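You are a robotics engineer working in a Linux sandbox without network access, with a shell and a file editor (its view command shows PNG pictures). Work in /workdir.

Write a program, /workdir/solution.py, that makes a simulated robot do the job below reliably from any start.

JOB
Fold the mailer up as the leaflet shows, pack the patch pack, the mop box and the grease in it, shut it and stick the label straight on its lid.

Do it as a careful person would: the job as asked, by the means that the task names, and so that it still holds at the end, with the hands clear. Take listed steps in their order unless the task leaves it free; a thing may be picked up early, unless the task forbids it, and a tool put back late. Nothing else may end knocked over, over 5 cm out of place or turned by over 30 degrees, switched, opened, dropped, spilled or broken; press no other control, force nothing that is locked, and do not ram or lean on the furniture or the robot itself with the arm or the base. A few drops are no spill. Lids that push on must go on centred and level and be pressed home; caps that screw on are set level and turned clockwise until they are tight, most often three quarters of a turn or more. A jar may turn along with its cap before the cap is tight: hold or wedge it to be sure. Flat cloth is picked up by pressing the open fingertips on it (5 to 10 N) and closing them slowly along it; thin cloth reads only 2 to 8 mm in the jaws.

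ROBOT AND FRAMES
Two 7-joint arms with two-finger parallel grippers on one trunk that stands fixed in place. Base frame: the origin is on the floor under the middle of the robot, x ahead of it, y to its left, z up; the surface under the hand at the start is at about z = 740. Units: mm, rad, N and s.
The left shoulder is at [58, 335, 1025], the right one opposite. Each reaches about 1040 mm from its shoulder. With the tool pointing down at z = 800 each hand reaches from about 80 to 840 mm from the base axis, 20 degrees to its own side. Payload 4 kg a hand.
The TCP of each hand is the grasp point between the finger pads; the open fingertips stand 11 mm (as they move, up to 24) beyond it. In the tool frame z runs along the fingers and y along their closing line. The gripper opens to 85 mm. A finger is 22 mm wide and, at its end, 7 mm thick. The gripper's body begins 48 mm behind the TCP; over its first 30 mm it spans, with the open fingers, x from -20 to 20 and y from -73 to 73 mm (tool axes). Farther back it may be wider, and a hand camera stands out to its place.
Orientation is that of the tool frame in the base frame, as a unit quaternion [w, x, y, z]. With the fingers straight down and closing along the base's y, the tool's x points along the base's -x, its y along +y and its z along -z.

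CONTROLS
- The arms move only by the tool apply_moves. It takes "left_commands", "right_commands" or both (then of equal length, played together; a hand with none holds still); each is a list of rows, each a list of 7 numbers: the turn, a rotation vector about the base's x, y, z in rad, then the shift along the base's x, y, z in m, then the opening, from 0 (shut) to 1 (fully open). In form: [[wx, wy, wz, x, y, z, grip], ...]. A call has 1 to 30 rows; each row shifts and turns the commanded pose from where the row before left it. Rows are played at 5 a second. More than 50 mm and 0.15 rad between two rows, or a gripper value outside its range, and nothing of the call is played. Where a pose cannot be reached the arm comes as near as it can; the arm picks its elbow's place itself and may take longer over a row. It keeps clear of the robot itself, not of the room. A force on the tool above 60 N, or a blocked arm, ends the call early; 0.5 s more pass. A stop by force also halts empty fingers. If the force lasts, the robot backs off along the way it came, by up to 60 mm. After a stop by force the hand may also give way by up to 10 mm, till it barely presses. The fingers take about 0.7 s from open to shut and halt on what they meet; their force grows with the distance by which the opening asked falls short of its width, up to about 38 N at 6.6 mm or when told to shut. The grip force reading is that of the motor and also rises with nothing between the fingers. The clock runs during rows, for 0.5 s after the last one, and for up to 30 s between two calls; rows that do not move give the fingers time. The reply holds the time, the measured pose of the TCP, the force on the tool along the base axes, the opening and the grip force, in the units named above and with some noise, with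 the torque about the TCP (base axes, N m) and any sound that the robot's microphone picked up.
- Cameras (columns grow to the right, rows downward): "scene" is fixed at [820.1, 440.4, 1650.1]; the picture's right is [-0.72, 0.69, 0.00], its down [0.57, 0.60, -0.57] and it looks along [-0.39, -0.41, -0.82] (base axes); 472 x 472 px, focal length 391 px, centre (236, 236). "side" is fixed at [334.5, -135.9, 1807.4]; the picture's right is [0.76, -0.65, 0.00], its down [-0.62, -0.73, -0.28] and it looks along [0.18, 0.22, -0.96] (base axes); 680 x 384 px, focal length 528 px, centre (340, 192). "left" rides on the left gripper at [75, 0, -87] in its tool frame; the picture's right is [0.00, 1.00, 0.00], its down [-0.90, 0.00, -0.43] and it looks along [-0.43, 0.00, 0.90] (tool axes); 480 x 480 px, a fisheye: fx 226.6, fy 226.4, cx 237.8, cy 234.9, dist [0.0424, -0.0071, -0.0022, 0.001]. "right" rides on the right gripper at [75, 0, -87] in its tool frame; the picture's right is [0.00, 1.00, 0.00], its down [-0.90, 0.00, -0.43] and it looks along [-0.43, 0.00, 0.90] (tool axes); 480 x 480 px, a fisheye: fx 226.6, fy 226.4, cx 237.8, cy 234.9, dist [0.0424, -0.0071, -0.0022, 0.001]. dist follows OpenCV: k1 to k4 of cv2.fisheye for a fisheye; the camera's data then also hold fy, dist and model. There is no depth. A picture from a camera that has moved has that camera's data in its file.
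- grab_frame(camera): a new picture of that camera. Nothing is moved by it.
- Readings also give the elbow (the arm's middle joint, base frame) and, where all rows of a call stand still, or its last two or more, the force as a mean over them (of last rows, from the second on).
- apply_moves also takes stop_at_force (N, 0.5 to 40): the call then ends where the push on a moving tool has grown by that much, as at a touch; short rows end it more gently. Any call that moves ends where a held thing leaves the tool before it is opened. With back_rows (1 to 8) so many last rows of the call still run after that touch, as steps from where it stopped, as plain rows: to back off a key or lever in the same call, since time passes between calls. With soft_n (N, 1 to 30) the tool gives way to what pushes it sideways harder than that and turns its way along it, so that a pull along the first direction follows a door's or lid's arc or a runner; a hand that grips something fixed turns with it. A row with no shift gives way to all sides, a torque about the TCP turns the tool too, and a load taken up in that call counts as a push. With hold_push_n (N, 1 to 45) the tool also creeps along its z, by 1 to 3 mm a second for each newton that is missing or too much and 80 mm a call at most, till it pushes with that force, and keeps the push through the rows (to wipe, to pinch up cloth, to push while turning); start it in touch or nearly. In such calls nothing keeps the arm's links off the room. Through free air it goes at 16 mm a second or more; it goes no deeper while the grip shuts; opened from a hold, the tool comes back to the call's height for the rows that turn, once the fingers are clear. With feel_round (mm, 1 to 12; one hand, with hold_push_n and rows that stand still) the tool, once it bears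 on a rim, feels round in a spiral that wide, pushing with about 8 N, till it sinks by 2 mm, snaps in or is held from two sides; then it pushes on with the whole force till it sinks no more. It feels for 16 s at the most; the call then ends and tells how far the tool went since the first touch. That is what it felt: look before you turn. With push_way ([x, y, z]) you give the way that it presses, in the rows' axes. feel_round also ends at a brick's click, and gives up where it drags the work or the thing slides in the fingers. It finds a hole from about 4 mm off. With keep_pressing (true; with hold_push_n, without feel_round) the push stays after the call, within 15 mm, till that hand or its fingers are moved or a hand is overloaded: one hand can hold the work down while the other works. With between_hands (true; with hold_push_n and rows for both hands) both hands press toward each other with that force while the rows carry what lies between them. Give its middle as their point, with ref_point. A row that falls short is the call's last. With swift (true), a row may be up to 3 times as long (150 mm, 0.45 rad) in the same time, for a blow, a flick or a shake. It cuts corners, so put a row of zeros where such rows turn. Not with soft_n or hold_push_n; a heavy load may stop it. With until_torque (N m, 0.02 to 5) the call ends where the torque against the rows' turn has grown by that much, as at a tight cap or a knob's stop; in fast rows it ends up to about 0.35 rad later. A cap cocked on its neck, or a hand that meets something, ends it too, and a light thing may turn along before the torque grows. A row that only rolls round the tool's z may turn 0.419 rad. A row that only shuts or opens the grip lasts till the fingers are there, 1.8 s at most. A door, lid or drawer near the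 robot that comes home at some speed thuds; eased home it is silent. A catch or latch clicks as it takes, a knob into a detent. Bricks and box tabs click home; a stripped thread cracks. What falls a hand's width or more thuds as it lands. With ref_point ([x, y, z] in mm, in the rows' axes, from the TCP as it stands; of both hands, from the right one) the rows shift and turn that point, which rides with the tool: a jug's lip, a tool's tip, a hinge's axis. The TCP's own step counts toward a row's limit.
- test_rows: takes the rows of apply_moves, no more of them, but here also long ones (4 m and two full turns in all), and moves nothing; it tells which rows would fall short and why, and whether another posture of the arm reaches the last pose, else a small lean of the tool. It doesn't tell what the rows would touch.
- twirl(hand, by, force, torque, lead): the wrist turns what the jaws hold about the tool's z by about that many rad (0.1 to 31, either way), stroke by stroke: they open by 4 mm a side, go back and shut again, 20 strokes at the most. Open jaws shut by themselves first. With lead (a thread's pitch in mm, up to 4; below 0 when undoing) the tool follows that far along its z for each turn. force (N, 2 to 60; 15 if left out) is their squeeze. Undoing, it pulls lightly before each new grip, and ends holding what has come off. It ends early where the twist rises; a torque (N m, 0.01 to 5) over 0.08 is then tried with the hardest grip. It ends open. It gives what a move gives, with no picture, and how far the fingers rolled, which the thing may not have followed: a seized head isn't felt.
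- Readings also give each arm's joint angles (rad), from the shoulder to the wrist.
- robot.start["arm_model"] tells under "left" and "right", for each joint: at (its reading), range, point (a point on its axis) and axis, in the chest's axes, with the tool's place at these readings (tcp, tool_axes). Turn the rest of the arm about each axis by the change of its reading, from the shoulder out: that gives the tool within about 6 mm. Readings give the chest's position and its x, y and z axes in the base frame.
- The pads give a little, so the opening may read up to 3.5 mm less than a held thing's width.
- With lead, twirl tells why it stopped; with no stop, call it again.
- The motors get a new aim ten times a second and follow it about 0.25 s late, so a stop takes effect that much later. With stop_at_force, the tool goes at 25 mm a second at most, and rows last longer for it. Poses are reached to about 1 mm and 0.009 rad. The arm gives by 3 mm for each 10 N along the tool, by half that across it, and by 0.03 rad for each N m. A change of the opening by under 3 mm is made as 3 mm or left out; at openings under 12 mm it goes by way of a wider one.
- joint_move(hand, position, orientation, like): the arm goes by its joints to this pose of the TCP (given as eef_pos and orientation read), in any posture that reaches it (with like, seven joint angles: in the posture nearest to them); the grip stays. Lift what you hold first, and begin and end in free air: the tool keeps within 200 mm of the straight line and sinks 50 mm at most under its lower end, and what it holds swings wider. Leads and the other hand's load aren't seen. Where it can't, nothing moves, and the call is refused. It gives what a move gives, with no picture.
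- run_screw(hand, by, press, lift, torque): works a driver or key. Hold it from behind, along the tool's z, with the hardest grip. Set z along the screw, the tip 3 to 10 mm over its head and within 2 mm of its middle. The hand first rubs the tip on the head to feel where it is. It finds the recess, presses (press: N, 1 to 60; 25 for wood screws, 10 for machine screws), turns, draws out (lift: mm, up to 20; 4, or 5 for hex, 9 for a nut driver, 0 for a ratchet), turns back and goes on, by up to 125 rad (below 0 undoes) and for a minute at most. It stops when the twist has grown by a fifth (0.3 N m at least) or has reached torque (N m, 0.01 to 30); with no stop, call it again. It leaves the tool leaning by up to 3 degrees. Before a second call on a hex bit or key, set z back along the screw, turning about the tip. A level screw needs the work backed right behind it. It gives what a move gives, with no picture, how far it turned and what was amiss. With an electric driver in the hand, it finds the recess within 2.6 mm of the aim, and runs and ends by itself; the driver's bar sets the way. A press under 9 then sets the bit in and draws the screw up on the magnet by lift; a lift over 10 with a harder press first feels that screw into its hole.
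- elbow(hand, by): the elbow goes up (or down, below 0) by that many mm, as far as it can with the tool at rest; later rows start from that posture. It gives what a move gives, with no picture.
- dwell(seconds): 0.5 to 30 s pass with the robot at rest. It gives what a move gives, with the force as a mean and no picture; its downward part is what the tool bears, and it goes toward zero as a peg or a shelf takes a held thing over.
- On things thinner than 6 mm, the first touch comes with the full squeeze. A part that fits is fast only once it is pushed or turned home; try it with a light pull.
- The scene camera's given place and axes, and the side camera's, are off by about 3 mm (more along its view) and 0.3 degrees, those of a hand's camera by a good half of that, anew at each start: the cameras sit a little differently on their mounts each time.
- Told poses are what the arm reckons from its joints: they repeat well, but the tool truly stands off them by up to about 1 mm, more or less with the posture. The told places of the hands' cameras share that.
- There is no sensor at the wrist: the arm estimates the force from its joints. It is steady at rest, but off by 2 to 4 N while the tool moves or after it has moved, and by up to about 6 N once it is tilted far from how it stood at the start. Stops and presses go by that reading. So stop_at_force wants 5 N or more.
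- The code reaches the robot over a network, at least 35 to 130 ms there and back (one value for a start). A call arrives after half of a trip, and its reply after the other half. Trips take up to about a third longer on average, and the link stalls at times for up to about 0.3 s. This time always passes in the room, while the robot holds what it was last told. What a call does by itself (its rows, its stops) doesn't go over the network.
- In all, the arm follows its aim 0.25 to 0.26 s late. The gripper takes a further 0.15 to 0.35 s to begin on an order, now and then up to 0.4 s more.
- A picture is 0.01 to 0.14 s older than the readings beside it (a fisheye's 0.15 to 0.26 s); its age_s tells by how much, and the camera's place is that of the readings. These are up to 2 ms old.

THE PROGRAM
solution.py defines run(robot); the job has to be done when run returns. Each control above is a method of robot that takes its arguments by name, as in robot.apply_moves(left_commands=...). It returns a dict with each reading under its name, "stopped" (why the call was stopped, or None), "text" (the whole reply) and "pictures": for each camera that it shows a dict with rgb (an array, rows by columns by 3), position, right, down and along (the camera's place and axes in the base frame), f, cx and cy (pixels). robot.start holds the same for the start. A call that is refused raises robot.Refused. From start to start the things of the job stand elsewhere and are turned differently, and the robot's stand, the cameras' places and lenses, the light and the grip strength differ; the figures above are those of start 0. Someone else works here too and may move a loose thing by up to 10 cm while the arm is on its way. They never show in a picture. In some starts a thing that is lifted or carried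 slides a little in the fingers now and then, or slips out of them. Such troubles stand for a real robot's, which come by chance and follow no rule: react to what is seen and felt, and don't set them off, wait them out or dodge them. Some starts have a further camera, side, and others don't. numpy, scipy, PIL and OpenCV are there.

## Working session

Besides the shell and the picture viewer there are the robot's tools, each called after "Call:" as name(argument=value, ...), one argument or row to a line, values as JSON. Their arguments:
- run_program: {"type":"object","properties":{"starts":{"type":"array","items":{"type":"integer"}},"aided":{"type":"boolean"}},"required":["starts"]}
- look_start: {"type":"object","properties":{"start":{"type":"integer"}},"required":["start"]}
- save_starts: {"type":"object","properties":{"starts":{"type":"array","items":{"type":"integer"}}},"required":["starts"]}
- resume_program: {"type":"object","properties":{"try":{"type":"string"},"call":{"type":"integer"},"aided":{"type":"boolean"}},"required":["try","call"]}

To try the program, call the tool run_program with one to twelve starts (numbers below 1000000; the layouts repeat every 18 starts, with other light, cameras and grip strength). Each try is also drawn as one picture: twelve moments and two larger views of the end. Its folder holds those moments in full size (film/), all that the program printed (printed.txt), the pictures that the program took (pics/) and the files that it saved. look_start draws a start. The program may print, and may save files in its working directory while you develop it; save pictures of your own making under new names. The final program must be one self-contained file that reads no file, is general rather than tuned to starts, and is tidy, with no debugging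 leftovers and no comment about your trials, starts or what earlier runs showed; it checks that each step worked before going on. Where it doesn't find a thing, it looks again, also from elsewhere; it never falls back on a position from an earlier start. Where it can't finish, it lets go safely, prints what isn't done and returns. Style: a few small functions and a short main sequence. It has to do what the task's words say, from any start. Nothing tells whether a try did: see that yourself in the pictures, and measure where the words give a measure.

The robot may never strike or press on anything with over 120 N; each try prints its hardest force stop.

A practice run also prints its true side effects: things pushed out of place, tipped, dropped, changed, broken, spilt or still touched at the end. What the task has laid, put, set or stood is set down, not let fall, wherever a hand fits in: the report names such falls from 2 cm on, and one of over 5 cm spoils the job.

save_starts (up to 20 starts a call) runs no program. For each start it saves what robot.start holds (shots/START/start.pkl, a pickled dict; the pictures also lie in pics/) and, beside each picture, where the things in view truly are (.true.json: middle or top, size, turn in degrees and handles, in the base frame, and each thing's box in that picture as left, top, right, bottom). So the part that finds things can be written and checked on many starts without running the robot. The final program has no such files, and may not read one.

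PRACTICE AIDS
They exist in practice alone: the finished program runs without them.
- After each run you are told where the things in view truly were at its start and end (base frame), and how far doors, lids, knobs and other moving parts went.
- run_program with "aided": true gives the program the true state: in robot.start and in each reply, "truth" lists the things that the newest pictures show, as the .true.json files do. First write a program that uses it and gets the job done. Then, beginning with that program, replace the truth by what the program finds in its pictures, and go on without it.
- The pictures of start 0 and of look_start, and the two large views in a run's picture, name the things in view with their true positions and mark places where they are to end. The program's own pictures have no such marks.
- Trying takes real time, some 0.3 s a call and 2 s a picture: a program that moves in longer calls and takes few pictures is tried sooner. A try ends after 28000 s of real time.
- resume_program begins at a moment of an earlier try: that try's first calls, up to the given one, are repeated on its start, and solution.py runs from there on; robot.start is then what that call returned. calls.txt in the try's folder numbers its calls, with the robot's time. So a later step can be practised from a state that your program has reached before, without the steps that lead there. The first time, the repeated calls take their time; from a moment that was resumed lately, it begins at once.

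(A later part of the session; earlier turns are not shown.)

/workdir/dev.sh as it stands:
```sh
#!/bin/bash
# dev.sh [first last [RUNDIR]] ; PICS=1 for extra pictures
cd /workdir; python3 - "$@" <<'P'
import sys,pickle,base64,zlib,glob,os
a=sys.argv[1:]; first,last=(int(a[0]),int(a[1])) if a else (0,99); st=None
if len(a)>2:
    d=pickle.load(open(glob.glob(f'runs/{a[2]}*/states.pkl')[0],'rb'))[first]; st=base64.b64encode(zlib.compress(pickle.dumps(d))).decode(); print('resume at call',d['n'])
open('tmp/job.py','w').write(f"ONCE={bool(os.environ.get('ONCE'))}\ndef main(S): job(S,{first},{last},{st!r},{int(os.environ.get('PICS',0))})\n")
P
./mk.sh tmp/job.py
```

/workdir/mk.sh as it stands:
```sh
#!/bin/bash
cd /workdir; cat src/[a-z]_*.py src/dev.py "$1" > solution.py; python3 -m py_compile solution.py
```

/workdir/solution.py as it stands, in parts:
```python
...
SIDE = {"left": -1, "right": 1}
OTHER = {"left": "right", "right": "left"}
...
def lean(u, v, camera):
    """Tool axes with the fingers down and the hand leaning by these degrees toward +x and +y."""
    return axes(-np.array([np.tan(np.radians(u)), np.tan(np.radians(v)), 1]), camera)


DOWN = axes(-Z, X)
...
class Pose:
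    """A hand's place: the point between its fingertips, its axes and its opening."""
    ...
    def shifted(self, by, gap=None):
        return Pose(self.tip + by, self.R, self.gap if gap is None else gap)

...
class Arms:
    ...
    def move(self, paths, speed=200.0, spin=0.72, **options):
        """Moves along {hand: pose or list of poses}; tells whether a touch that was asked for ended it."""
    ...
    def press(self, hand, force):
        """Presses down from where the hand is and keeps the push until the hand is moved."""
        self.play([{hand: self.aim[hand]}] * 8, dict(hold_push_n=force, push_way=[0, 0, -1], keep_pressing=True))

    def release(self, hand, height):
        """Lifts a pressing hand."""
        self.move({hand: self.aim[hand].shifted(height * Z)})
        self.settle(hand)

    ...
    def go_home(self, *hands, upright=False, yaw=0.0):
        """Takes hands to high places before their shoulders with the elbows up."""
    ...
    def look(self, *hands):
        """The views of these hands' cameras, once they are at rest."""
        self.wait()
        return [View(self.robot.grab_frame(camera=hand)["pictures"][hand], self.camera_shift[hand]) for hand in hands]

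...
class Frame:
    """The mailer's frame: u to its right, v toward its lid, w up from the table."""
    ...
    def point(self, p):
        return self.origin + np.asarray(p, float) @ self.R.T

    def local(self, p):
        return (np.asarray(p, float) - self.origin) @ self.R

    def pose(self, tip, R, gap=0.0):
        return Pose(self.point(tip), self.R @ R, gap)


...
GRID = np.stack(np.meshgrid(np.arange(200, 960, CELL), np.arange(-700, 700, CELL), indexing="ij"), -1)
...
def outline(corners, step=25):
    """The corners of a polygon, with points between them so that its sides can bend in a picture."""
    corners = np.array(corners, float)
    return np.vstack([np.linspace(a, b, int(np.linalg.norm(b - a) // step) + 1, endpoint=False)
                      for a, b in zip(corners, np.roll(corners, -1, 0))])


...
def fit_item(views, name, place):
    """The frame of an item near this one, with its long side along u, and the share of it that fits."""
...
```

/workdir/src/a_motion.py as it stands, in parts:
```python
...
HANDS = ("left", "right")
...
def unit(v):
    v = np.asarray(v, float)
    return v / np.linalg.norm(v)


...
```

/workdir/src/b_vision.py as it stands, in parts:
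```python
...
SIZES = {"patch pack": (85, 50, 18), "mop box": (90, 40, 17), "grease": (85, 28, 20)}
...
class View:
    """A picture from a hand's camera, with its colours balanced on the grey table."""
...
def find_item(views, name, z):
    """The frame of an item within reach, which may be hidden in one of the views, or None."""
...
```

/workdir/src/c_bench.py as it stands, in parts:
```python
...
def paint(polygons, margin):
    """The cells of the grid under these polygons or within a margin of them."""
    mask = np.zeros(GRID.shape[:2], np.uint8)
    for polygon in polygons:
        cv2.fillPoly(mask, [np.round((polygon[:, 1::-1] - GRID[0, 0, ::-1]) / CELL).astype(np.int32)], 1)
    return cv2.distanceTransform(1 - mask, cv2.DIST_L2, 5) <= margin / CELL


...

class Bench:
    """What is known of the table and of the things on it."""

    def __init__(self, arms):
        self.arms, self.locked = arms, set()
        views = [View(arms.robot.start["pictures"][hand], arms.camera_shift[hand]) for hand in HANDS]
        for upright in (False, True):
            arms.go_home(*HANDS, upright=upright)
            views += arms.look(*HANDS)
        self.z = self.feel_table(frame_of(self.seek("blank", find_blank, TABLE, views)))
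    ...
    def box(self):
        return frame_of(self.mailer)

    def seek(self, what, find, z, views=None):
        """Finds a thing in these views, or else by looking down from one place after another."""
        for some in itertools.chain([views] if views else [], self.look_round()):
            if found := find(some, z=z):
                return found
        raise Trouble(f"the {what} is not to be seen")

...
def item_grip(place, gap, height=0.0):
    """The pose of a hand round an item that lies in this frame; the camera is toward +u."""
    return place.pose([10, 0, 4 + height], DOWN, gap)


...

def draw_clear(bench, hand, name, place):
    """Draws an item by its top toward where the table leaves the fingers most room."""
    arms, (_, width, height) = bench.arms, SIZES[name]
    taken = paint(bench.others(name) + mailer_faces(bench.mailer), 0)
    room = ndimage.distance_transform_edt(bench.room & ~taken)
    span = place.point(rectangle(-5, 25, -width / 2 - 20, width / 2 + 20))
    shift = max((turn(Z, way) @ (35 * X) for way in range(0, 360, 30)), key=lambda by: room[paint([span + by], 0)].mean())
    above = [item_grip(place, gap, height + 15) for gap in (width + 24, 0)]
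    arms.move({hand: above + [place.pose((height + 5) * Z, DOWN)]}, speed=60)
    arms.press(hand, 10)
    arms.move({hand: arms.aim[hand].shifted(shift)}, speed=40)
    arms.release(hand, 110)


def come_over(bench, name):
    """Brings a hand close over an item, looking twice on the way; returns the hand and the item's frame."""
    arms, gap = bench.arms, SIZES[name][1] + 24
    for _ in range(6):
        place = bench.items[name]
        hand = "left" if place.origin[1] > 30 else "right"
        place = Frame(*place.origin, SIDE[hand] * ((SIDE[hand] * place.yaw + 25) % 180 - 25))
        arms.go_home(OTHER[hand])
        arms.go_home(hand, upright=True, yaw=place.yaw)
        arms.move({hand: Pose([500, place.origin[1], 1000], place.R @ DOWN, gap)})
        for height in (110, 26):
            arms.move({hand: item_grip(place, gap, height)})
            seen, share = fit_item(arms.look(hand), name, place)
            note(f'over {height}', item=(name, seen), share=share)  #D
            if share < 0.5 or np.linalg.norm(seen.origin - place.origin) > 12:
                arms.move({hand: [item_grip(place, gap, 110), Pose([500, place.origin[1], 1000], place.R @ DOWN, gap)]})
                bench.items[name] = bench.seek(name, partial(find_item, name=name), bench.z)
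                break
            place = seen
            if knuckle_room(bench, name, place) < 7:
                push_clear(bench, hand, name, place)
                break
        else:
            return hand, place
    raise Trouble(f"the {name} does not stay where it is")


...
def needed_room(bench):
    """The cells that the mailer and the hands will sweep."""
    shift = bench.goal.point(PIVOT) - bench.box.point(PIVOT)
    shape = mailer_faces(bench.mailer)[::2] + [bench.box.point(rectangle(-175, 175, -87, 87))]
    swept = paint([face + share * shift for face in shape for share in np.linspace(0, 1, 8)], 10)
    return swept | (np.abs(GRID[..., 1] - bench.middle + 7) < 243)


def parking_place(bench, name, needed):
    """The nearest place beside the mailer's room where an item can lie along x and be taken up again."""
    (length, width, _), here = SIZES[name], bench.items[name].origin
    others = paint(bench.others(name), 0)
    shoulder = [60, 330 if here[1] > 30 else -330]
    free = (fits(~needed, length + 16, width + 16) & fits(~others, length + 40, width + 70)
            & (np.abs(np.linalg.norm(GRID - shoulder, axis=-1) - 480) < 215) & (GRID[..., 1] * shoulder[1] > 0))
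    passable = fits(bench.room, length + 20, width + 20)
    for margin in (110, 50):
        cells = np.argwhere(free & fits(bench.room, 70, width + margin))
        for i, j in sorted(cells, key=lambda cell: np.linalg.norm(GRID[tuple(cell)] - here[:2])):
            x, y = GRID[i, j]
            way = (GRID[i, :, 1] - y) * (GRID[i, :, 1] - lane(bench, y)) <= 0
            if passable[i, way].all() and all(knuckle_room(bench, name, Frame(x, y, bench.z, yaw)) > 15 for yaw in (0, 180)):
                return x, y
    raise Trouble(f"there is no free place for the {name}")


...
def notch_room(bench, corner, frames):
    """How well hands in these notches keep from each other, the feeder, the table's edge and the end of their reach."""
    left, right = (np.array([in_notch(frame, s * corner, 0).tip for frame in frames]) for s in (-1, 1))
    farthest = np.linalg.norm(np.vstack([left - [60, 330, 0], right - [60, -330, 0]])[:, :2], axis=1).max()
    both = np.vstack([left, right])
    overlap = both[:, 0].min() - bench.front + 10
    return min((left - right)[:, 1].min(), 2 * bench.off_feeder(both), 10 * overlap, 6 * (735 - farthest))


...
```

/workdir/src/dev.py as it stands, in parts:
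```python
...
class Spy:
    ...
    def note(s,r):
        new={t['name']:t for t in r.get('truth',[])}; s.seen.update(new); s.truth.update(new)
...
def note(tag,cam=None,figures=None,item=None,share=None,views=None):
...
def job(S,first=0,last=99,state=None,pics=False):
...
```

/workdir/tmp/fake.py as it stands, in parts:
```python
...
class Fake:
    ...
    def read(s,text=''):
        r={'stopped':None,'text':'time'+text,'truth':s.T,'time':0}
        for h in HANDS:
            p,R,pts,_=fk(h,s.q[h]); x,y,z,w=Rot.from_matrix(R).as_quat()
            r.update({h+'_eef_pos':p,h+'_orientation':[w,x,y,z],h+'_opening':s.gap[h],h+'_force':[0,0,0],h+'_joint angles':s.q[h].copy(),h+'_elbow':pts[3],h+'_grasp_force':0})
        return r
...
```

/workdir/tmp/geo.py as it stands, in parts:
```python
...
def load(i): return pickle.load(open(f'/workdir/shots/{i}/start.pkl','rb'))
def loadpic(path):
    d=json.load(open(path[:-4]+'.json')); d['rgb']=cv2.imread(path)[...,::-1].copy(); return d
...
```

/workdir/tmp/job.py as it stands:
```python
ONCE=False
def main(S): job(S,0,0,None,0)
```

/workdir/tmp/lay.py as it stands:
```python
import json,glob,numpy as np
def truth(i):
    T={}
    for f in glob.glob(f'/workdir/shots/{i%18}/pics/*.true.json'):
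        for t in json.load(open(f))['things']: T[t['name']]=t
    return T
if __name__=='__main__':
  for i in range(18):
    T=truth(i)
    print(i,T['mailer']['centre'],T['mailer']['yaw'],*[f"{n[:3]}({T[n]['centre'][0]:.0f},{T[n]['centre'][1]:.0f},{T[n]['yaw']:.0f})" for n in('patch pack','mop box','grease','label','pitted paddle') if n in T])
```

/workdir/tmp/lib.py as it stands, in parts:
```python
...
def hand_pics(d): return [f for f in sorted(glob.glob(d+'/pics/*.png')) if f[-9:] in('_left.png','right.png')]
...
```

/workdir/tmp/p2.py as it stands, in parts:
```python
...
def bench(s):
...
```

```bash
cd /workdir && cat > tmp/v31.py <<'E'
from lib import *
import json,os
from multiprocessing import Pool
def one(d):
    fs=hand_pics(d); out=[]; prev=None
    for f in fs:
        j=json.load(open(f[:-4]+'.json')); z=j['position'][2]
        if 945<z<975: prev=f; continue
        if prev and 860<z<890:
            a,b=(View(loadpic(x),np.zeros(3)) for x in (prev,f))
            best=None
            for n in SIZES:
                p=find_item([a],n,740)
                if p is not None:
                    tip=np.array(a.picture['position'])-85*unit(-np.array(a.picture['down'])*[1,1,0])
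                    dd=np.linalg.norm((p.origin-tip)[:2])
                    if best is None or dd<best[0]: best=(dd,n,p)
            if best:
                dd,n,p=best; q=find_item([b],n,740)
                mv=None if q is None else np.linalg.norm(q.origin-p.origin)
                if mv is None or mv>10 or dd>15: out.append((os.path.basename(d),f[-13:],n,round(dd),np.round(p.origin[:2]),round(p.yaw),None if q is None else (np.round((q.origin-p.origin)[:2]),round(q.yaw))))
        elif prev:
            out.append((os.path.basename(d),prev[-13:],'no second look'))
        prev=None
    return out
ds=sorted(glob.glob('/workdir/runs/05[5-9]_*')+glob.glob('/workdir/runs/06*_*'))
print(len(ds))
with Pool(6) as P:
    for o in P.imap(one,ds):
        for l in o: print(*l)
E
cd tmp && nproc && time python3 v31.py
```

```text
2
44
059_start49 317_right.png grease 0 [ 380. -431.] 31 None
059_start50 /312_left.png mop box 1 [637. 266.] 0 (array([-56.,  28.]), -2)
060_start50 /313_left.png mop box 1 [637. 265.] 0 (array([-56.,  28.]), -1)
061_start54 /253_left.png patch pack 3 [422. 331.] 0 (array([-33., -95.]), 7)
061_start59 /061_left.png mop box 1 [617. 188.] 73 (array([-10.,  63.]), 76)
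065_start69 /306_left.png patch pack 2 [445. 354.] 0 (array([14., 61.]), 1)
065_start71 320_right.png grease 2 [ 425. -298.] -17 (array([-10.,  78.]), -25)
066_start72 /285_left.png mop box 4 [633. 349.] -36 (array([93., 26.]), -33)
066_start73 344_right.png grease 1 [ 741. -275.] 0 (array([39., 35.]), 0)
066_start76 /029_left.png patch pack 4 [564. 335.] -40 (array([ 70., -35.]), -41)
real	0m37.560s
user	1m11.034s
sys	0m0.933s
```

```bash
cd /workdir && cp -r src tmp/src_066 && cp solution.py tmp/solution_066.py && cat tmp/ed.py && cat > tmp/e1.py <<'E'
import re
p='/workdir/src/c_bench.py'; s=open(p).read()
def sub(a,b):
    global s
    assert s.count(a)==1,(s.count(a),a); s=s.replace(a,b)
sub('''class Bench:
''','''def stretch(hand, points):
    """How far these points are from a hand's shoulder, seen from above."""
    return np.linalg.norm(points[..., :2] - [60, -330 * SIDE[hand]], axis=-1)


def hand_for(place):
    return "left" if place.origin[1] > 30 else "right"


class Bench:
''')
sub('''def draw_clear(bench, hand, name, place):
''','''def drag(arms, hand, pose, shift):
    """Presses on an item's top from this pose and draws it along the table."""
    arms.move({hand: [pose.shifted(14 * Z), pose]}, speed=60)
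    arms.press(hand, 10)
    arms.move({hand: arms.aim[hand].shifted(shift)}, speed=40)
    arms.release(hand, 110)


def draw_clear(bench, hand, name, place):
''')
sub('''    above = [item_grip(place, gap, height + 15) for gap in (width + 24, 0)]
    arms.move({hand: above + [place.pose((height + 5) * Z, DOWN)]}, speed=60)
    arms.press(hand, 10)
    arms.move({hand: arms.aim[hand].shifted(shift)}, speed=40)
    arms.release(hand, 110)
''','''    arms.move({hand: item_grip(place, width + 24, height + 15)}, speed=60)
    drag(arms, hand, place.pose((height + 5) * Z, DOWN), shift)


def takeable(bench, hand, name, place):
    """Whether an upright hand reaches an item in this place, with its knuckles and camera clear of the standing lid."""
    span = SIZES[name][1] / 2 + 48
    u, v, _ = bench.box.local(place.point(outline([(10, -span, 0), (105, -28, 0), (105, 28, 0), (10, span, 0)]))).T
    by_lid = bench.mailer.get("back", 0) > 45 and ((np.abs(u) < 138) & (v > 50)).any()
    return not by_lid and stretch(hand, place.origin) < 703


def draw_out(bench, hand, name, place):
    """Draws an item by its top to the nearest place where it can be taken, with the hand leaning that way."""
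    arms, (_, width, height) = bench.arms, SIZES[name]
    end = Frame(*parking_place(bench, name, needed_room(bench)), bench.z, place.yaw)
    way = unit(end.origin - place.origin)
    R, top = lean(*22 * way[:2], X), (height + 9) * Z - 13 * way
    high = Pose([500, end.origin[1], 1000], R)
    arms.go_home(hand, upright=True)
    arms.move({hand: [high, Pose(place.origin + top - 80 * R[:, 2], R, width + 24)]})
    place = fit_item(arms.look(hand), name, place)[0]
    note('draw out', item=(name, place))  #D
    drag(arms, hand, Pose(place.origin + top, R), end.origin + 8 * way - place.origin)
    note('drawn', cam=hand, item=(name, end))  #D
    arms.move({hand: high})
    bench.items[name] = end
''')
sub('''        hand = "left" if place.origin[1] > 30 else "right"
        place = Frame(*place.origin, SIDE[hand] * ((SIDE[hand] * place.yaw + 25) % 180 - 25))
        arms.go_home(OTHER[hand])
''','''        hand = hand_for(place)
        place = Frame(*place.origin, SIDE[hand] * ((SIDE[hand] * place.yaw + 25) % 180 - 25))
        arms.go_home(OTHER[hand])
        if not takeable(bench, hand, name, place):
            draw_out(bench, hand, name, place)
            continue
''')
sub('''    (length, width, _), here = SIZES[name], bench.items[name].origin
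    others = paint(bench.others(name), 0)
    shoulder = [60, 330 if here[1] > 30 else -330]
''','''    (length, width, _), here = SIZES[name], bench.items[name].origin
    hand, others = hand_for(bench.items[name]), paint(bench.others(name), 0)
''')
sub('''(np.abs(np.linalg.norm(GRID - shoulder, axis=-1) - 480) < 215) & (GRID[..., 1] * shoulder[1] > 0))''',
    '''(np.abs(stretch(hand, GRID) - 480) < 215) & (GRID[..., 1] * SIDE[hand] < 0))''')
sub('''    farthest = np.linalg.norm(np.vstack([left - [60, 330, 0], right - [60, -330, 0]])[:, :2], axis=1).max()
''','''    farthest = max(stretch("left", left).max(), stretch("right", right).max())
''')
open(p,'w').write(s)
E
python3 tmp/e1.py && PICS=1 ./dev.sh 0 9
```

```text
def sub(p,*pairs):
    p='/workdir/src/'+p if '/' not in p else p
    s=open(p).read()
    for a,b in zip(pairs[::2],pairs[1::2]):
        assert a in s,(p,a); s=s.replace(a,b)
    open(p,'w').write(s)
```

Call:
run_program(
  starts=[73],
  aided=true,
)

```text
start 73: the program ran to its end; ended at 670 s after 343 calls; force stops 0; side effects: none; picture: runs/067_start73/film.png
truly, at the start (base frame, mm): mailer middle [436.0, -46.0, 741.0], turned -106.0 degrees; patch pack middle [397.0, 239.0, 749.0], turned -6.0 degrees; mailer inside top [440.0, -47.0, 743.0], turned -106.0 degrees; mop box middle [505.0, 311.0, 748.0], turned -136.0 degrees; grease middle [664.0, -246.0, 750.0], turned -162.0 degrees; label middle [569.0, -370.0, 816.0], turned -105.0 degrees; mailer right outer wall middle [402.0, -168.0, 741.0], turned to -0.0 degrees (shut 90.0, open 0.0); mailer right wall top middle [393.0, -200.0, 741.0], turned to 0.0 degrees (shut 90.0, open 0.0); mailer left inner wall middle [489.0, 139.0, 741.0], turned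 to 0.0 degrees (shut 90.0, open 0.0); mailer right inner wall middle [384.0, -230.0, 741.0], turned to 0.0 degrees (shut 90.0, open 0.0); mailer left wall top middle [480.0, 108.0, 741.0], turned to 0.0 degrees (shut 90.0, open 0.0); mailer right back ear middle [485.0, -184.0, 741.0], turned to 0.0 degrees (shut 90.0, open 0.0); mailer left front ear middle [388.0, 92.0, 741.0], turned to -0.0 degrees (shut 90.0, open 0.0); mailer left outer wall middle [471.0, 77.0, 741.0], turned to -0.0 degrees (shut 90.0, open 0.0); mailer right front ear middle [323.0, -138.0, 741.0], turned to -0.0 degrees (shut 90.0, open 0.0); mailer right lid wing middle [571.0, -196.0, 741.0], turned to 0.0 degrees (shut 90.0, open 0.0)
truly, at the end (base frame, mm): mailer middle [554.0, 2.0, 741.0], turned -90.0 degrees; patch pack middle [556.0, 54.0, 752.0], turned 180.0 degrees; mailer inside top [558.0, 2.0, 743.0], turned -90.0 degrees; mop box middle [558.0, -55.0, 751.0], turned -177.0 degrees; grease middle [556.0, -4.0, 753.0], turned 0.0 degrees; label middle [569.0, -370.0, 816.0], turned -105.0 degrees; mailer left lid wing middle [607.0, 110.0, 855.0], turned to 9.6 degrees (shut 90.0, open 0.0); mailer right lid wing middle [612.0, -106.0, 855.0], turned to 0.2 degrees (shut 90.0, open 0.0); mailer left wall top middle [554.0, 97.0, 799.0], turned to 90.5 degrees (shut 90.0, open 0.0); mailer right wall top middle [554.0, -94.0, 799.0], turned to 92.8 degrees (shut 90.0, open 0.0); mailer tuck flap middle [612.0, 2.0, 935.0], turned to 0.1 degrees (shut 90.0, open 0.0); mailer left front ear middle [522.0, 97.0, 770.0], turned to 89.5 degrees (shut 90.0, open 0.0); mailer right front ear middle [522.0, -94.0, 770.0], turned to 89.5 degrees (shut 90.0, open 0.0); mailer left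 outer wall middle [554.0, 100.0, 771.0], turned to 89.5 degrees (shut 90.0, open 0.0); mailer right outer wall middle [554.0, -97.0, 771.0], turned to 89.5 degrees (shut 90.0, open 0.0); mailer left inner wall middle [554.0, 93.0, 771.0], turned to 88.8 degrees (shut 90.0, open 0.0)
truly, parts that move: mailer right outer wall turns from 90 (shut) to 0 (open) degrees: -0 at the start, -0 to 90.4 on the way, 89.5 at the end; mailer right wall top turns from 90 (shut) to 0 (open) degrees: 0 at the start, -0.4 to 99.6 on the way, 92.8 at the end; mailer left inner wall turns from 90 (shut) to 0 (open) degrees: 0 at the start, -0.1 to 110.6 on the way, 88.8 at the end; mailer right inner wall turns from 90 (shut) to 0 (open) degrees: 0 at the start, 0 to 99.9 on the way, 86.5 at the end; mailer left wall top turns from 90 (shut) to 0 (open) degrees: 0 at the start, 0 to 91.8 on the way, 90.5 at the end; mailer right back ear turns from 90 (shut) to 0 (open) degrees: 0 at the start, -23.8 to 146.3 on the way, 89.5 at the end; mailer left front ear turns from 90 (shut) to 0 (open) degrees: -0 at the start, -2.5 to 151.8 on the way, 89.5 at the end; mailer left outer wall turns from 90 (shut) to 0 (open) degrees: -0 at the start, -0 to 90.5 on the way, 89.5 at the end
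ALL DONE
```

```bash
cd /workdir && sed -n '/=== 7/,$p' runs/067_start73/notes.txt | cut -c1-230
```

```text
=== 7 pack the patch pack from call 252 t=526
[257] over 110: q0.99 patch pack (617,273) -0 true(3.4,0.1,8.5) 0 t0 |l (-272,74,114) d(0,0,0) f(-2,-1,2) g74.4
[260] over 26: q0.99 patch pack (616,273) -0 true(4.4,0.4,8.5) 0 t0 |l (-271,72,31) d(0,0,1) f(1,1,0) g74.4
[271] set down: patch pack (558,26) -180 true(3.0,0.5,8.7) 0 t0 |l (-24,-6,6) d(-0,1,0) f(-2,-0,1) g56.0
[281] locate: q0.98 (555,2) -89.8 F=88 B=90 lFE=90 lBE=90 lO=90 lT=93 lI=86 lW=10 rFE=90 rBE=90 rO=90 rT=93 rI=86 || M(-0.4,-0.9,0.5) -0 t0 | lFE=90 lO=90 lT=90 lI=89 lW=10 rFE=90 rO=90 rT=93
[284] packed: patch pack (557,52) 0 true(-0.8,-0.3,11.5) -0 t0
=== 8 pack the mop box from call 284 t=580
[289] over 110: q0.98 mop box (505,312) -136 true(0.9,0.9,7.5) 0 t0 |l (-302,-60,114) d(0,-0,0) f(-1,-1,-0) g64.7
[292] over 26: q0.99 mop box (505,313) -136 true(1.5,0.9,7.5) 0 t0 |l (-304,-58,30) d(-0,-0,-0) f(-2,-2,1) g64.7
[302] set down: mop box (558,-26) -180 true(1.0,0.6,7.7) 0 t0 |l (29,-6,7) d(1,1,0) f(-1,-1,1) g46.4
[312] locate: q0.98 (556,2) -90.0 F=88 B=90 lFE=90 lBE=90 lO=90 lT=93 lI=86 lW=10 rFE=90 rBE=90 rO=90 rT=93 rI=86 || M(-0.2,-1.5,0.5) -0 t0 | lFE=90 lO=90 lT=90 lI=89 lW=10 rFE=90 rO=90 rT=93
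[315] packed: mop box (559,-58) 3 true(-0.3,4.8,10.5) -0 t0
=== 9 pack the grease from call 315 t=623
[320] over 110: q0.98 grease (741,-276) -1 true(-1.4,0.9,9.5) 1 t0 |r (277,195,114) d(0,-0,-0) f(-1,0,0) g52.0
[323] over 26: q0.98 grease (741,-276) -1 true(-1.4,0.9,9.5) 1 t0 |r (278,196,30) d(0,-0,0) f(-1,-0,2) g52.0
[334] set down: grease (558,-3) 180 true(2.0,0.8,9.7) 0 t0 |r (5,-8,6) d(0,-1,-0) f(0,-0,0) g34.8
[340] locate: q0.98 (556,2) -90.0 F=88 B=90 lFE=90 lBE=90 lO=90 lT=93 lI=86 lW=10 rFE=90 rBE=90 rO=90 rT=93 rI=86 || M(-0.2,-1.8,0.5) 0 t0 | lFE=90 lO=90 lT=90 lI=89 lW=10 rFE=90 rO=90 rT=93
[343] packed: grease (559,-4) 1 true(-2.9,-0.3,12.5) -1 t0
```

```bash
cd /workdir && cat > awk.sh <<'E'
#!/bin/bash
# awk.sh RUN "{name:(x,y)}" : drags items to awkward places, then packs
cd /workdir; PICS=1 ./dev.sh 7 9 $1
cat >> tmp/job.py <<P
AWK=$2
_see=see_through
def see_through(B,action,*rest):
    name=action.keywords['name']; A=B.arms
    if name in AWK:
        p=B.items[name]; hand=hand_for(p); to=np.array([*AWK[name],B.z]); way=unit(to-p.origin)
        R=lean(-20,0,X) if to[0]>720 else lean(0,-20*SIDE[hand],X)
        A.go_home(OTHER[hand]); A.go_home(hand,upright=True); high=Pose([500,p.origin[1],1000],R)
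        top=Pose(p.origin+(SIZES[name][2]+9)*Z+R[:,2]*[25,18,0],R)
        A.move({hand:[high,top.shifted(90*Z)]}); drag(A,hand,top,to-p.origin); A.move({hand:high})
        A.go_home(*HANDS); B.items[name]=B.seek(name,partial(find_item,name=name),B.z,A.look(*HANDS)); note('AWKWARD',item=(name,B.items[name]))
    _see(B,action,*rest)
P
./mk.sh tmp/job.py
E
chmod +x awk.sh && ./awk.sh 067 "{'patch pack':(625,178),'mop box':(580,225),'grease':(825,-235)}"
```

```text
resume at call 252
```

Call:
resume_program(
  try="067_start73",
  call=252,
  aided=true,
)

```text
start 73: the program ran to its end; ended at 805 s after 144 calls; force stops 0; side effects: none; picture: runs/068_start73/film.png
truly, at the start (base frame, mm): mailer middle [436.0, -46.0, 741.0], turned -106.0 degrees; patch pack middle [397.0, 239.0, 749.0], turned -6.0 degrees; mailer inside top [440.0, -47.0, 743.0], turned -106.0 degrees; mop box middle [505.0, 311.0, 748.0], turned -136.0 degrees; grease middle [664.0, -246.0, 750.0], turned -162.0 degrees; label middle [569.0, -370.0, 816.0], turned -105.0 degrees; mailer right outer wall middle [402.0, -168.0, 741.0], turned to -0.0 degrees (shut 90.0, open 0.0); mailer right wall top middle [393.0, -200.0, 741.0], turned to 0.0 degrees (shut 90.0, open 0.0); mailer left inner wall middle [489.0, 139.0, 741.0], turned to 0.0 degrees (shut 90.0, open 0.0); mailer right inner wall middle [384.0, -230.0, 741.0], turned to 0.0 degrees (shut 90.0, open 0.0); mailer left wall top middle [480.0, 108.0, 741.0], turned to 0.0 degrees (shut 90.0, open 0.0); mailer right back ear middle [485.0, -184.0, 741.0], turned to 0.0 degrees (shut 90.0, open 0.0); mailer left front ear middle [388.0, 92.0, 741.0], turned to -0.0 degrees (shut 90.0, open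 0.0); mailer left outer wall middle [471.0, 77.0, 741.0], turned to -0.0 degrees (shut 90.0, open 0.0); mailer right front ear middle [323.0, -138.0, 741.0], turned to -0.0 degrees (shut 90.0, open 0.0); mailer right lid wing middle [571.0, -196.0, 741.0], turned to 0.0 degrees (shut 90.0, open 0.0)
truly, at the end (base frame, mm): mailer middle [554.0, 2.0, 741.0], turned -90.0 degrees; patch pack middle [555.0, 54.0, 752.0], turned 180.0 degrees; mailer inside top [558.0, 2.0, 743.0], turned -90.0 degrees; mop box middle [557.0, -55.0, 751.0], turned -178.0 degrees; grease middle [556.0, -3.0, 753.0], turned 0.0 degrees; label middle [569.0, -370.0, 816.0], turned -105.0 degrees; mailer left lid wing middle [607.0, 110.0, 855.0], turned to 9.6 degrees (shut 90.0, open 0.0); mailer right lid wing middle [612.0, -106.0, 855.0], turned to 0.2 degrees (shut 90.0, open 0.0); mailer left wall top middle [554.0, 97.0, 799.0], turned to 90.5 degrees (shut 90.0, open 0.0); mailer right wall top middle [554.0, -94.0, 799.0], turned to 92.8 degrees (shut 90.0, open 0.0); mailer tuck flap middle [612.0, 2.0, 935.0], turned to 0.1 degrees (shut 90.0, open 0.0); mailer left front ear middle [522.0, 97.0, 770.0], turned to 89.5 degrees (shut 90.0, open 0.0); mailer right front ear middle [522.0, -94.0, 770.0], turned to 89.5 degrees (shut 90.0, open 0.0); mailer left outer wall middle [554.0, 100.0, 771.0], turned to 89.5 degrees (shut 90.0, open 0.0); mailer right outer wall middle [554.0, -97.0, 771.0], turned to 89.5 degrees (shut 90.0, open 0.0); mailer left inner wall middle [554.0, 93.0, 771.0], turned to 88.8 degrees (shut 90.0, open 0.0)
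truly, parts that move: mailer right outer wall turns from 90 (shut) to 0 (open) degrees: -0 at the start, -0 to 90.4 on the way, 89.5 at the end; mailer right wall top turns from 90 (shut) to 0 (open) degrees: 0 at the start, -0.4 to 99.6 on the way, 92.8 at the end; mailer left inner wall turns from 90 (shut) to 0 (open) degrees: 0 at the start, -0.1 to 110.6 on the way, 88.8 at the end; mailer right inner wall turns from 90 (shut) to 0 (open) degrees: 0 at the start, 0 to 99.9 on the way, 86.5 at the end; mailer left wall top turns from 90 (shut) to 0 (open) degrees: 0 at the start, 0 to 91.8 on the way, 90.5 at the end; mailer right back ear turns from 90 (shut) to 0 (open) degrees: 0 at the start, -23.8 to 146.3 on the way, 89.5 at the end; mailer left front ear turns from 90 (shut) to 0 (open) degrees: -0 at the start, -2.5 to 151.8 on the way, 89.5 at the end; mailer left outer wall turns from 90 (shut) to 0 (open) degrees: -0 at the start, -0 to 90.5 on the way, 89.5 at the end
ALL DONE
```

```bash
cd /workdir && cut -c1-170 runs/068_start73/notes.txt
```

```text
=== 7 pack the patch pack from call 252 t=526
[263] AWKWARD: patch pack (627,179) 0 true(-0.1,-1.3,8.5) -0 t0
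[267] draw out: patch pack (624,178) 0 true(3.1,-0.3,8.5) -0 t0 |l (-195,71,102) d(-0,-0,1) f(-2,-2,1) g74.8
[272] drawn: patch pack (624,272) 0 true(4.0,6.0,8.5) -0 t0 |l (-265,69,122) d(0,0,0) f(-2,-1,1) g0.0
[278] over 110: q0.97 patch pack (624,279) 0 true(4.0,-0.8,8.5) -0 t0 |l (-271,79,114) d(-1,0,-0) f(-1,-0,0) g74.0
[281] over 26: q1.00 patch pack (624,278) 0 true(4.0,-0.2,8.5) -0 t0 |l (-278,79,31) d(-0,0,1) f(-3,-2,1) g74.0
[292] set down: patch pack (558,26) -180 true(3.0,0.5,8.7) -1 t0 |l (-24,-7,6) d(-0,0,-0) f(-1,-1,-1) g56.0
[302] locate: q0.98 (555,2) -89.8 F=88 B=90 lFE=90 lBE=90 lO=90 lT=93 lI=86 lW=10 rFE=90 rBE=90 rO=90 rT=93 rI=86 || M(-0.0,-0.6,0.5) -0 t0 | lFE=90 lO=90 lT=90 lI=89 lW=
[305] packed: patch pack (557,51) -0 true(-1.7,0.7,11.5) 0 t0
=== 8 pack the mop box from call 305 t=629
[316] AWKWARD: mop box (581,226) 43 true(1.0,-1.2,7.5) -0 t0
[321] over 110: q0.98 mop box (582,227) -137 true(0.2,1.2,7.5) -0 t0 |l (-217,19,114) d(0,-1,-0) f(-1,-2,1) g64.4
[324] over 26: q0.99 mop box (583,227) -137 true(0.8,1.1,7.5) -0 t0 |l (-218,20,30) d(1,-0,0) f(-2,-1,-0) g64.4
[334] set down: mop box (558,-26) -180 true(1.0,-0.0,7.7) 0 t0 |l (28,-7,6) d(0,-0,-0) f(0,-2,-2) g46.4
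[344] locate: q0.98 (555,2) -89.6 F=88 B=90 lFE=90 lBE=90 lO=90 lT=93 lI=86 lW=10 rFE=90 rBE=90 rO=90 rT=93 rI=86 || M(0.1,-0.9,0.5) -0 t0 | lFE=90 lO=90 lT=90 lI=89 lW=1
[347] packed: mop box (556,-57) 4 true(1.2,3.7,10.5) -2 t0
=== 9 pack the grease from call 347 t=703
[358] AWKWARD: grease (825,-236) 1 true(-1.7,-0.4,9.5) -1 t0
[362] draw out: grease (825,-236) -0 true(-1.7,0.2,9.5) 0 t0 |r (246,255,104) d(1,-0,1) f(-0,1,1) g52.0
[367] drawn: grease (752,-276) 1 true(-9.0,-3.9,9.5) -1 t0 |r (276,202,125) d(0,0,0) f(1,0,0) g0.0
[373] over 110: q0.96 grease (744,-280) -0 true(-0.6,0.4,9.5) 0 t0 |r (278,206,115) d(0,-1,1) f(-0,0,-0) g52.4
[376] over 26: q0.98 grease (744,-280) -1 true(-0.6,0.4,9.5) 1 t0 |r (282,198,30) d(-1,-0,-0) f(-1,-0,0) g52.0
[387] set down: grease (558,-3) 180 true(2.0,0.1,9.7) 0 t0 |r (5,-8,7) d(-0,-1,0) f(-0,1,-0) g34.8
[393] locate: q0.98 (555,2) -89.6 F=88 B=90 lFE=90 lBE=90 lO=90 lT=93 lI=86 lW=10 rFE=90 rBE=90 rO=90 rT=93 rI=86 || M(-0.1,-0.9,0.5) -0 t0 | lFE=90 lO=90 lT=90 lI=89 lW=
[396] packed: grease (557,-2) -0 true(-1.0,-1.3,12.5) 0 t0
```

View /workdir/runs/068_start73/film.png

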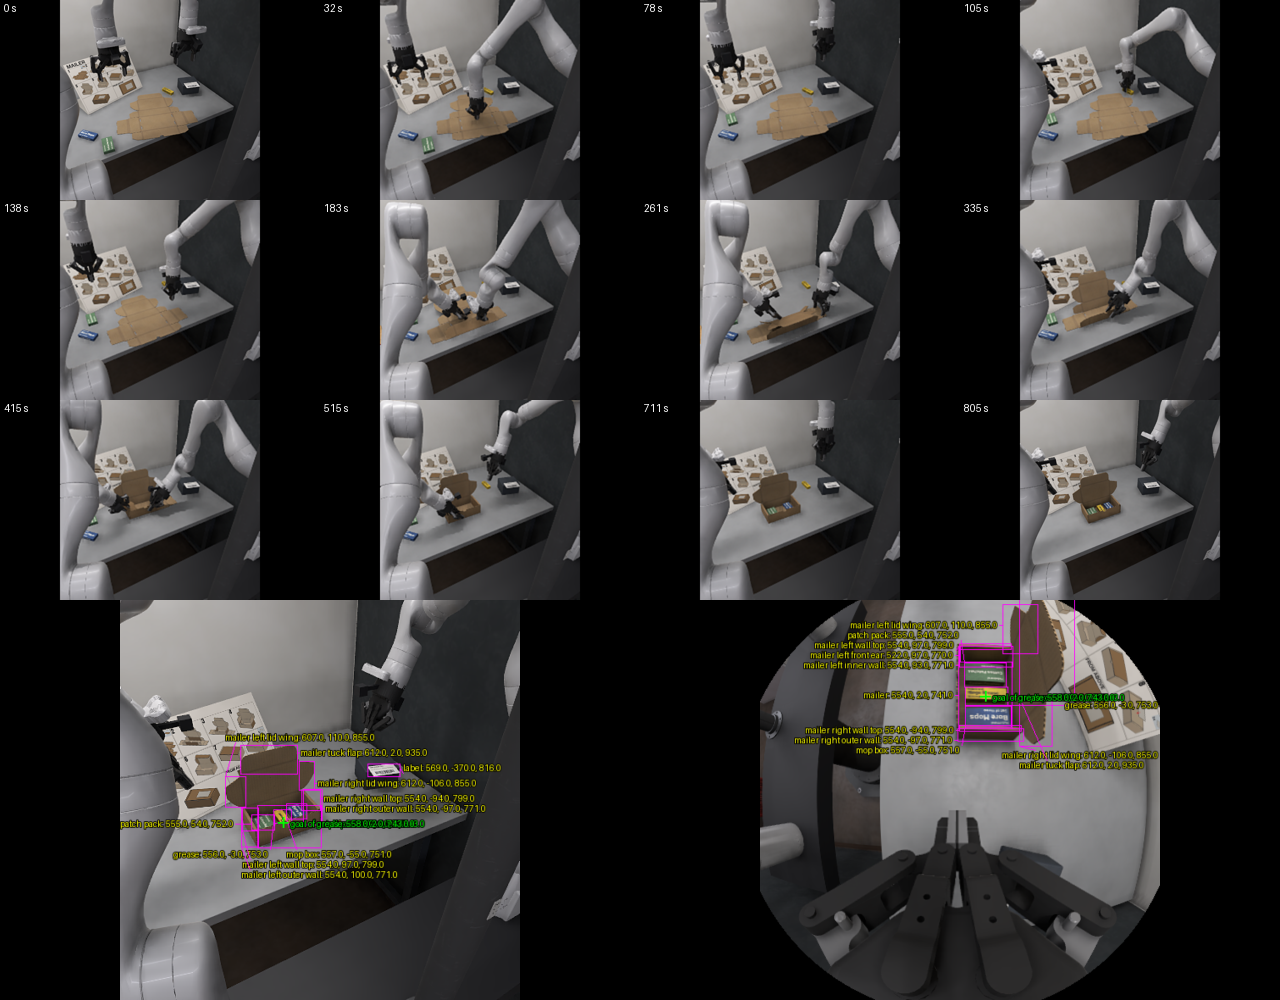

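```bash
cd /workdir && ./awk.sh 067 "{'patch pack':(655,172),'mop box':(600,185),'grease':(625,-165)}"
```

```text
resume at call 252
```

Call:
resume_program(
  try="067_start73",
  call=252,
  aided=true,
)

```text
start 73: the program ran to its end; ended at 844 s after 161 calls; force stops 0; side effects: none; picture: runs/069_start73/film.png
truly, at the start (base frame, mm): mailer middle [436.0, -46.0, 741.0], turned -106.0 degrees; patch pack middle [397.0, 239.0, 749.0], turned -6.0 degrees; mailer inside top [440.0, -47.0, 743.0], turned -106.0 degrees; mop box middle [505.0, 311.0, 748.0], turned -136.0 degrees; grease middle [664.0, -246.0, 750.0], turned -162.0 degrees; label middle [569.0, -370.0, 816.0], turned -105.0 degrees; mailer right outer wall middle [402.0, -168.0, 741.0], turned to -0.0 degrees (shut 90.0, open 0.0); mailer right wall top middle [393.0, -200.0, 741.0], turned to 0.0 degrees (shut 90.0, open 0.0); mailer left inner wall middle [489.0, 139.0, 741.0], turned to 0.0 degrees (shut 90.0, open 0.0); mailer right inner wall middle [384.0, -230.0, 741.0], turned to 0.0 degrees (shut 90.0, open 0.0); mailer left wall top middle [480.0, 108.0, 741.0], turned to 0.0 degrees (shut 90.0, open 0.0); mailer right back ear middle [485.0, -184.0, 741.0], turned to 0.0 degrees (shut 90.0, open 0.0); mailer left front ear middle [388.0, 92.0, 741.0], turned to -0.0 degrees (shut 90.0, open 0.0); mailer left outer wall middle [471.0, 77.0, 741.0], turned to -0.0 degrees (shut 90.0, open 0.0); mailer right front ear middle [323.0, -138.0, 741.0], turned to -0.0 degrees (shut 90.0, open 0.0); mailer right lid wing middle [571.0, -196.0, 741.0], turned to 0.0 degrees (shut 90.0, open 0.0)
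truly, at the end (base frame, mm): mailer middle [553.0, 2.0, 741.0], turned -91.0 degrees; patch pack middle [555.0, 54.0, 752.0], turned 180.0 degrees; mailer inside top [557.0, 2.0, 743.0], turned -91.0 degrees; mop box middle [558.0, -55.0, 751.0], turned -176.0 degrees; grease middle [558.0, -3.0, 753.0], turned 0.0 degrees; label middle [569.0, -370.0, 816.0], turned -105.0 degrees; mailer left lid wing middle [608.0, 110.0, 855.0], turned to 9.5 degrees (shut 90.0, open 0.0); mailer right lid wing middle [609.0, -106.0, 855.0], turned to 1.1 degrees (shut 90.0, open 0.0); mailer left wall top middle [554.0, 98.0, 799.0], turned to 90.5 degrees (shut 90.0, open 0.0); mailer right wall top middle [552.0, -93.0, 799.0], turned to 92.8 degrees (shut 90.0, open 0.0); mailer tuck flap middle [610.0, 2.0, 935.0], turned to 0.1 degrees (shut 90.0, open 0.0); mailer left front ear middle [522.0, 98.0, 770.0], turned to 89.5 degrees (shut 90.0, open 0.0); mailer left outer wall middle [554.0, 101.0, 771.0], turned to 89.5 degrees (shut 90.0, open 0.0); mailer right front ear middle [520.0, -93.0, 770.0], turned to 89.5 degrees (shut 90.0, open 0.0); mailer right outer wall middle [552.0, -96.0, 771.0], turned to 89.5 degrees (shut 90.0, open 0.0); mailer left inner wall middle [554.0, 94.0, 771.0], turned to 88.8 degrees (shut 90.0, open 0.0)
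truly, parts that move: mailer right outer wall turns from 90 (shut) to 0 (open) degrees: -0 at the start, -0 to 89.5 on the way, 89.5 at the end; mailer right wall top turns from 90 (shut) to 0 (open) degrees: 0 at the start, 0 to 92.8 on the way, 92.8 at the end; mailer left inner wall turns from 90 (shut) to 0 (open) degrees: 0 at the start, 0 to 88.8 on the way, 88.8 at the end; mailer right inner wall turns from 90 (shut) to 0 (open) degrees: 0 at the start, 0 to 86.5 on the way, 86.5 at the end; mailer left wall top turns from 90 (shut) to 0 (open) degrees: 0 at the start, 0 to 90.5 on the way, 90.5 at the end; mailer right back ear turns from 90 (shut) to 0 (open) degrees: 0 at the start, 0 to 0 on the way, 0 at the end; mailer left front ear turns from 90 (shut) to 0 (open) degrees: -0 at the start, -0 to 89.5 on the way, 89.5 at the end; mailer left outer wall turns from 90 (shut) to 0 (open) degrees: -0 at the start, -0 to 89.5 on the way, 89.5 at the end
Interrupted: out of reach, approached as far as the arm can: row 17 (row 17: joint 4 at its end (1 is at the shoulder); short by 9.0 mm and 0.0 rad)
ALL DONE
```

```bash
cd /workdir && cut -c1-170 runs/069_start73/notes.txt
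```

```text
=== 7 pack the patch pack from call 252 t=526
[263] AWKWARD: patch pack (657,175) 0 true(-1.0,-1.0,8.5) -1 t0
[267] draw out: patch pack (653,174) -1 true(2.8,-0.0,8.5) -0 t0 |l (-189,97,102) d(0,-0,1) f(-3,-3,-0) g74.8
[272] drawn: patch pack (624,272) 0 true(0.0,4.0,8.5) -3 t0 |l (-265,71,123) d(0,0,0) f(-2,-2,-1) g0.0
[278] over 110: q0.98 patch pack (621,276) -3 true(3.0,0.0,8.5) -0 t0 |l (-271,78,114) d(-0,-1,0) f(-2,-1,-1) g74.0
[281] over 26: q0.99 patch pack (620,276) -3 true(3.8,0.1,8.5) -0 t0 |l (-274,76,31) d(0,-0,1) f(-1,0,-0) g74.0
[292] set down: patch pack (558,26) -180 true(3.0,1.5,8.7) 0 t0 |l (-23,-6,6) d(1,1,-0) f(-1,0,-2) g56.0
[302] locate: q0.98 (556,2) -89.8 F=88 B=90 lFE=90 lBE=90 lO=90 lT=93 lI=86 lW=10 rFE=90 rBE=90 rO=90 rT=93 rI=86 || M(-0.1,-1.7,0.5) -0 t0 | lFE=90 lO=90 lT=90 lI=89 lW=
[305] packed: patch pack (557,51) -0 true(-1.0,-0.5,11.5) 0 t0
=== 8 pack the mop box from call 305 t=629
[316] AWKWARD: mop box (601,187) 42 true(0.8,-0.9,7.5) 0 t0
[320] draw out: mop box (599,186) -138 true(-2.8,1.1,7.5) -0 t0 |l (-202,46,100) d(0,-0,-0) f(-1,-3,-0) g64.4
[325] drawn: mop box (600,268) -138 true(-5.6,-1.7,7.5) -1 t0 |l (-261,45,123) d(0,0,0) f(-1,-3,-1) g0.0
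[331] over 110: q0.97 mop box (603,274) -138 true(0.7,0.7,7.5) -1 t0 |l (-260,37,114) d(-0,-1,0) f(-1,-1,-1) g64.4
[334] over 26: q0.98 mop box (603,274) -138 true(0.7,0.7,7.5) -1 t0 |l (-266,40,30) d(-1,-0,0) f(-1,-3,0) g64.4
[344] set down: mop box (558,-26) -180 true(-0.0,-0.1,7.7) 0 t0 |l (27,-7,7) d(-1,0,0) f(-0,-2,-1) g46.4
[354] locate: q0.99 (556,2) -90.0 F=88 B=90 lFE=90 lBE=90 lO=90 lT=93 lI=86 lW=10 rFE=90 rBE=90 rO=90 rT=93 rI=86 || M(-0.3,-2.0,0.5) 0 t0 | lFE=90 lO=90 lT=90 lI=89 lW=1
[357] packed: mop box (559,-57) 4 true(1.7,4.2,10.5) -0 t0
=== 9 pack the grease from call 357 t=728
[368] AWKWARD: grease (626,-167) -0 true(-1.5,-0.1,9.5) 0 t0
[372] draw out: grease (625,-167) -0 true(-0.7,-0.4,9.5) 0 t0 |r (180,82,103) d(0,-0,-0) f(1,-0,-1) g52.4
   [375] right hand out of reach, approached as far as the arm can: row 17 (row 17: joint 4 at its end (1 is at the shoulder); short by 9.0 mm and 0.0 rad)
Interrupted: out of reach, approached as far as the arm can: row 17 (row 17: joint 4 at its end (1 is at the shoulder); short by 9.0 mm and 0.0 rad)
   [378] right hand out of reach, approached as far as the arm can: row 1 (row 1: joint 4 at its end (1 is at the shoulder); short by 5.0 mm and 0.0 rad)
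[382] locate: q0.98 (555,2) -90.5 F=88 B=90 lFE=90 lBE=90 lO=90 lT=93 lI=86 lW=10 rFE=90 rBE=90 rO=90 rT=93 rI=86 || M(0.2,-1.6,0.5) -0 t0 | lFE=90 lO=90 lT=90 lI=89 lW=1
[385] packed: grease (717,-261) 2 true(-0.4,0.2,9.5) -1 t0
[390] over 110: q0.96 grease (717,-262) 1 true(-0.4,0.9,9.5) -0 t0 |r (263,172,114) d(0,-0,0) f(-0,-0,-0) g52.4
[393] over 26: q0.97 grease (717,-261) 1 true(-0.0,0.4,9.5) 0 t0 |r (264,173,31) d(-0,0,1) f(0,-0,0) g52.4
[404] set down: grease (558,-3) 180 true(-0.0,0.2,9.7) 0 t0 |r (5,-6,6) d(0,1,-0) f(-0,1,1) g34.8
[410] locate: q0.98 (555,2) -90.4 F=88 B=90 lFE=90 lBE=90 lO=90 lT=93 lI=86 lW=10 rFE=90 rBE=90 rO=90 rT=93 rI=86 || M(0.2,-1.8,0.5) -1 t0 | lFE=90 lO=90 lT=90 lI=89 lW=1
[413] packed: grease (559,-2) 1 true(-1.3,-0.6,12.5) -1 t0
```

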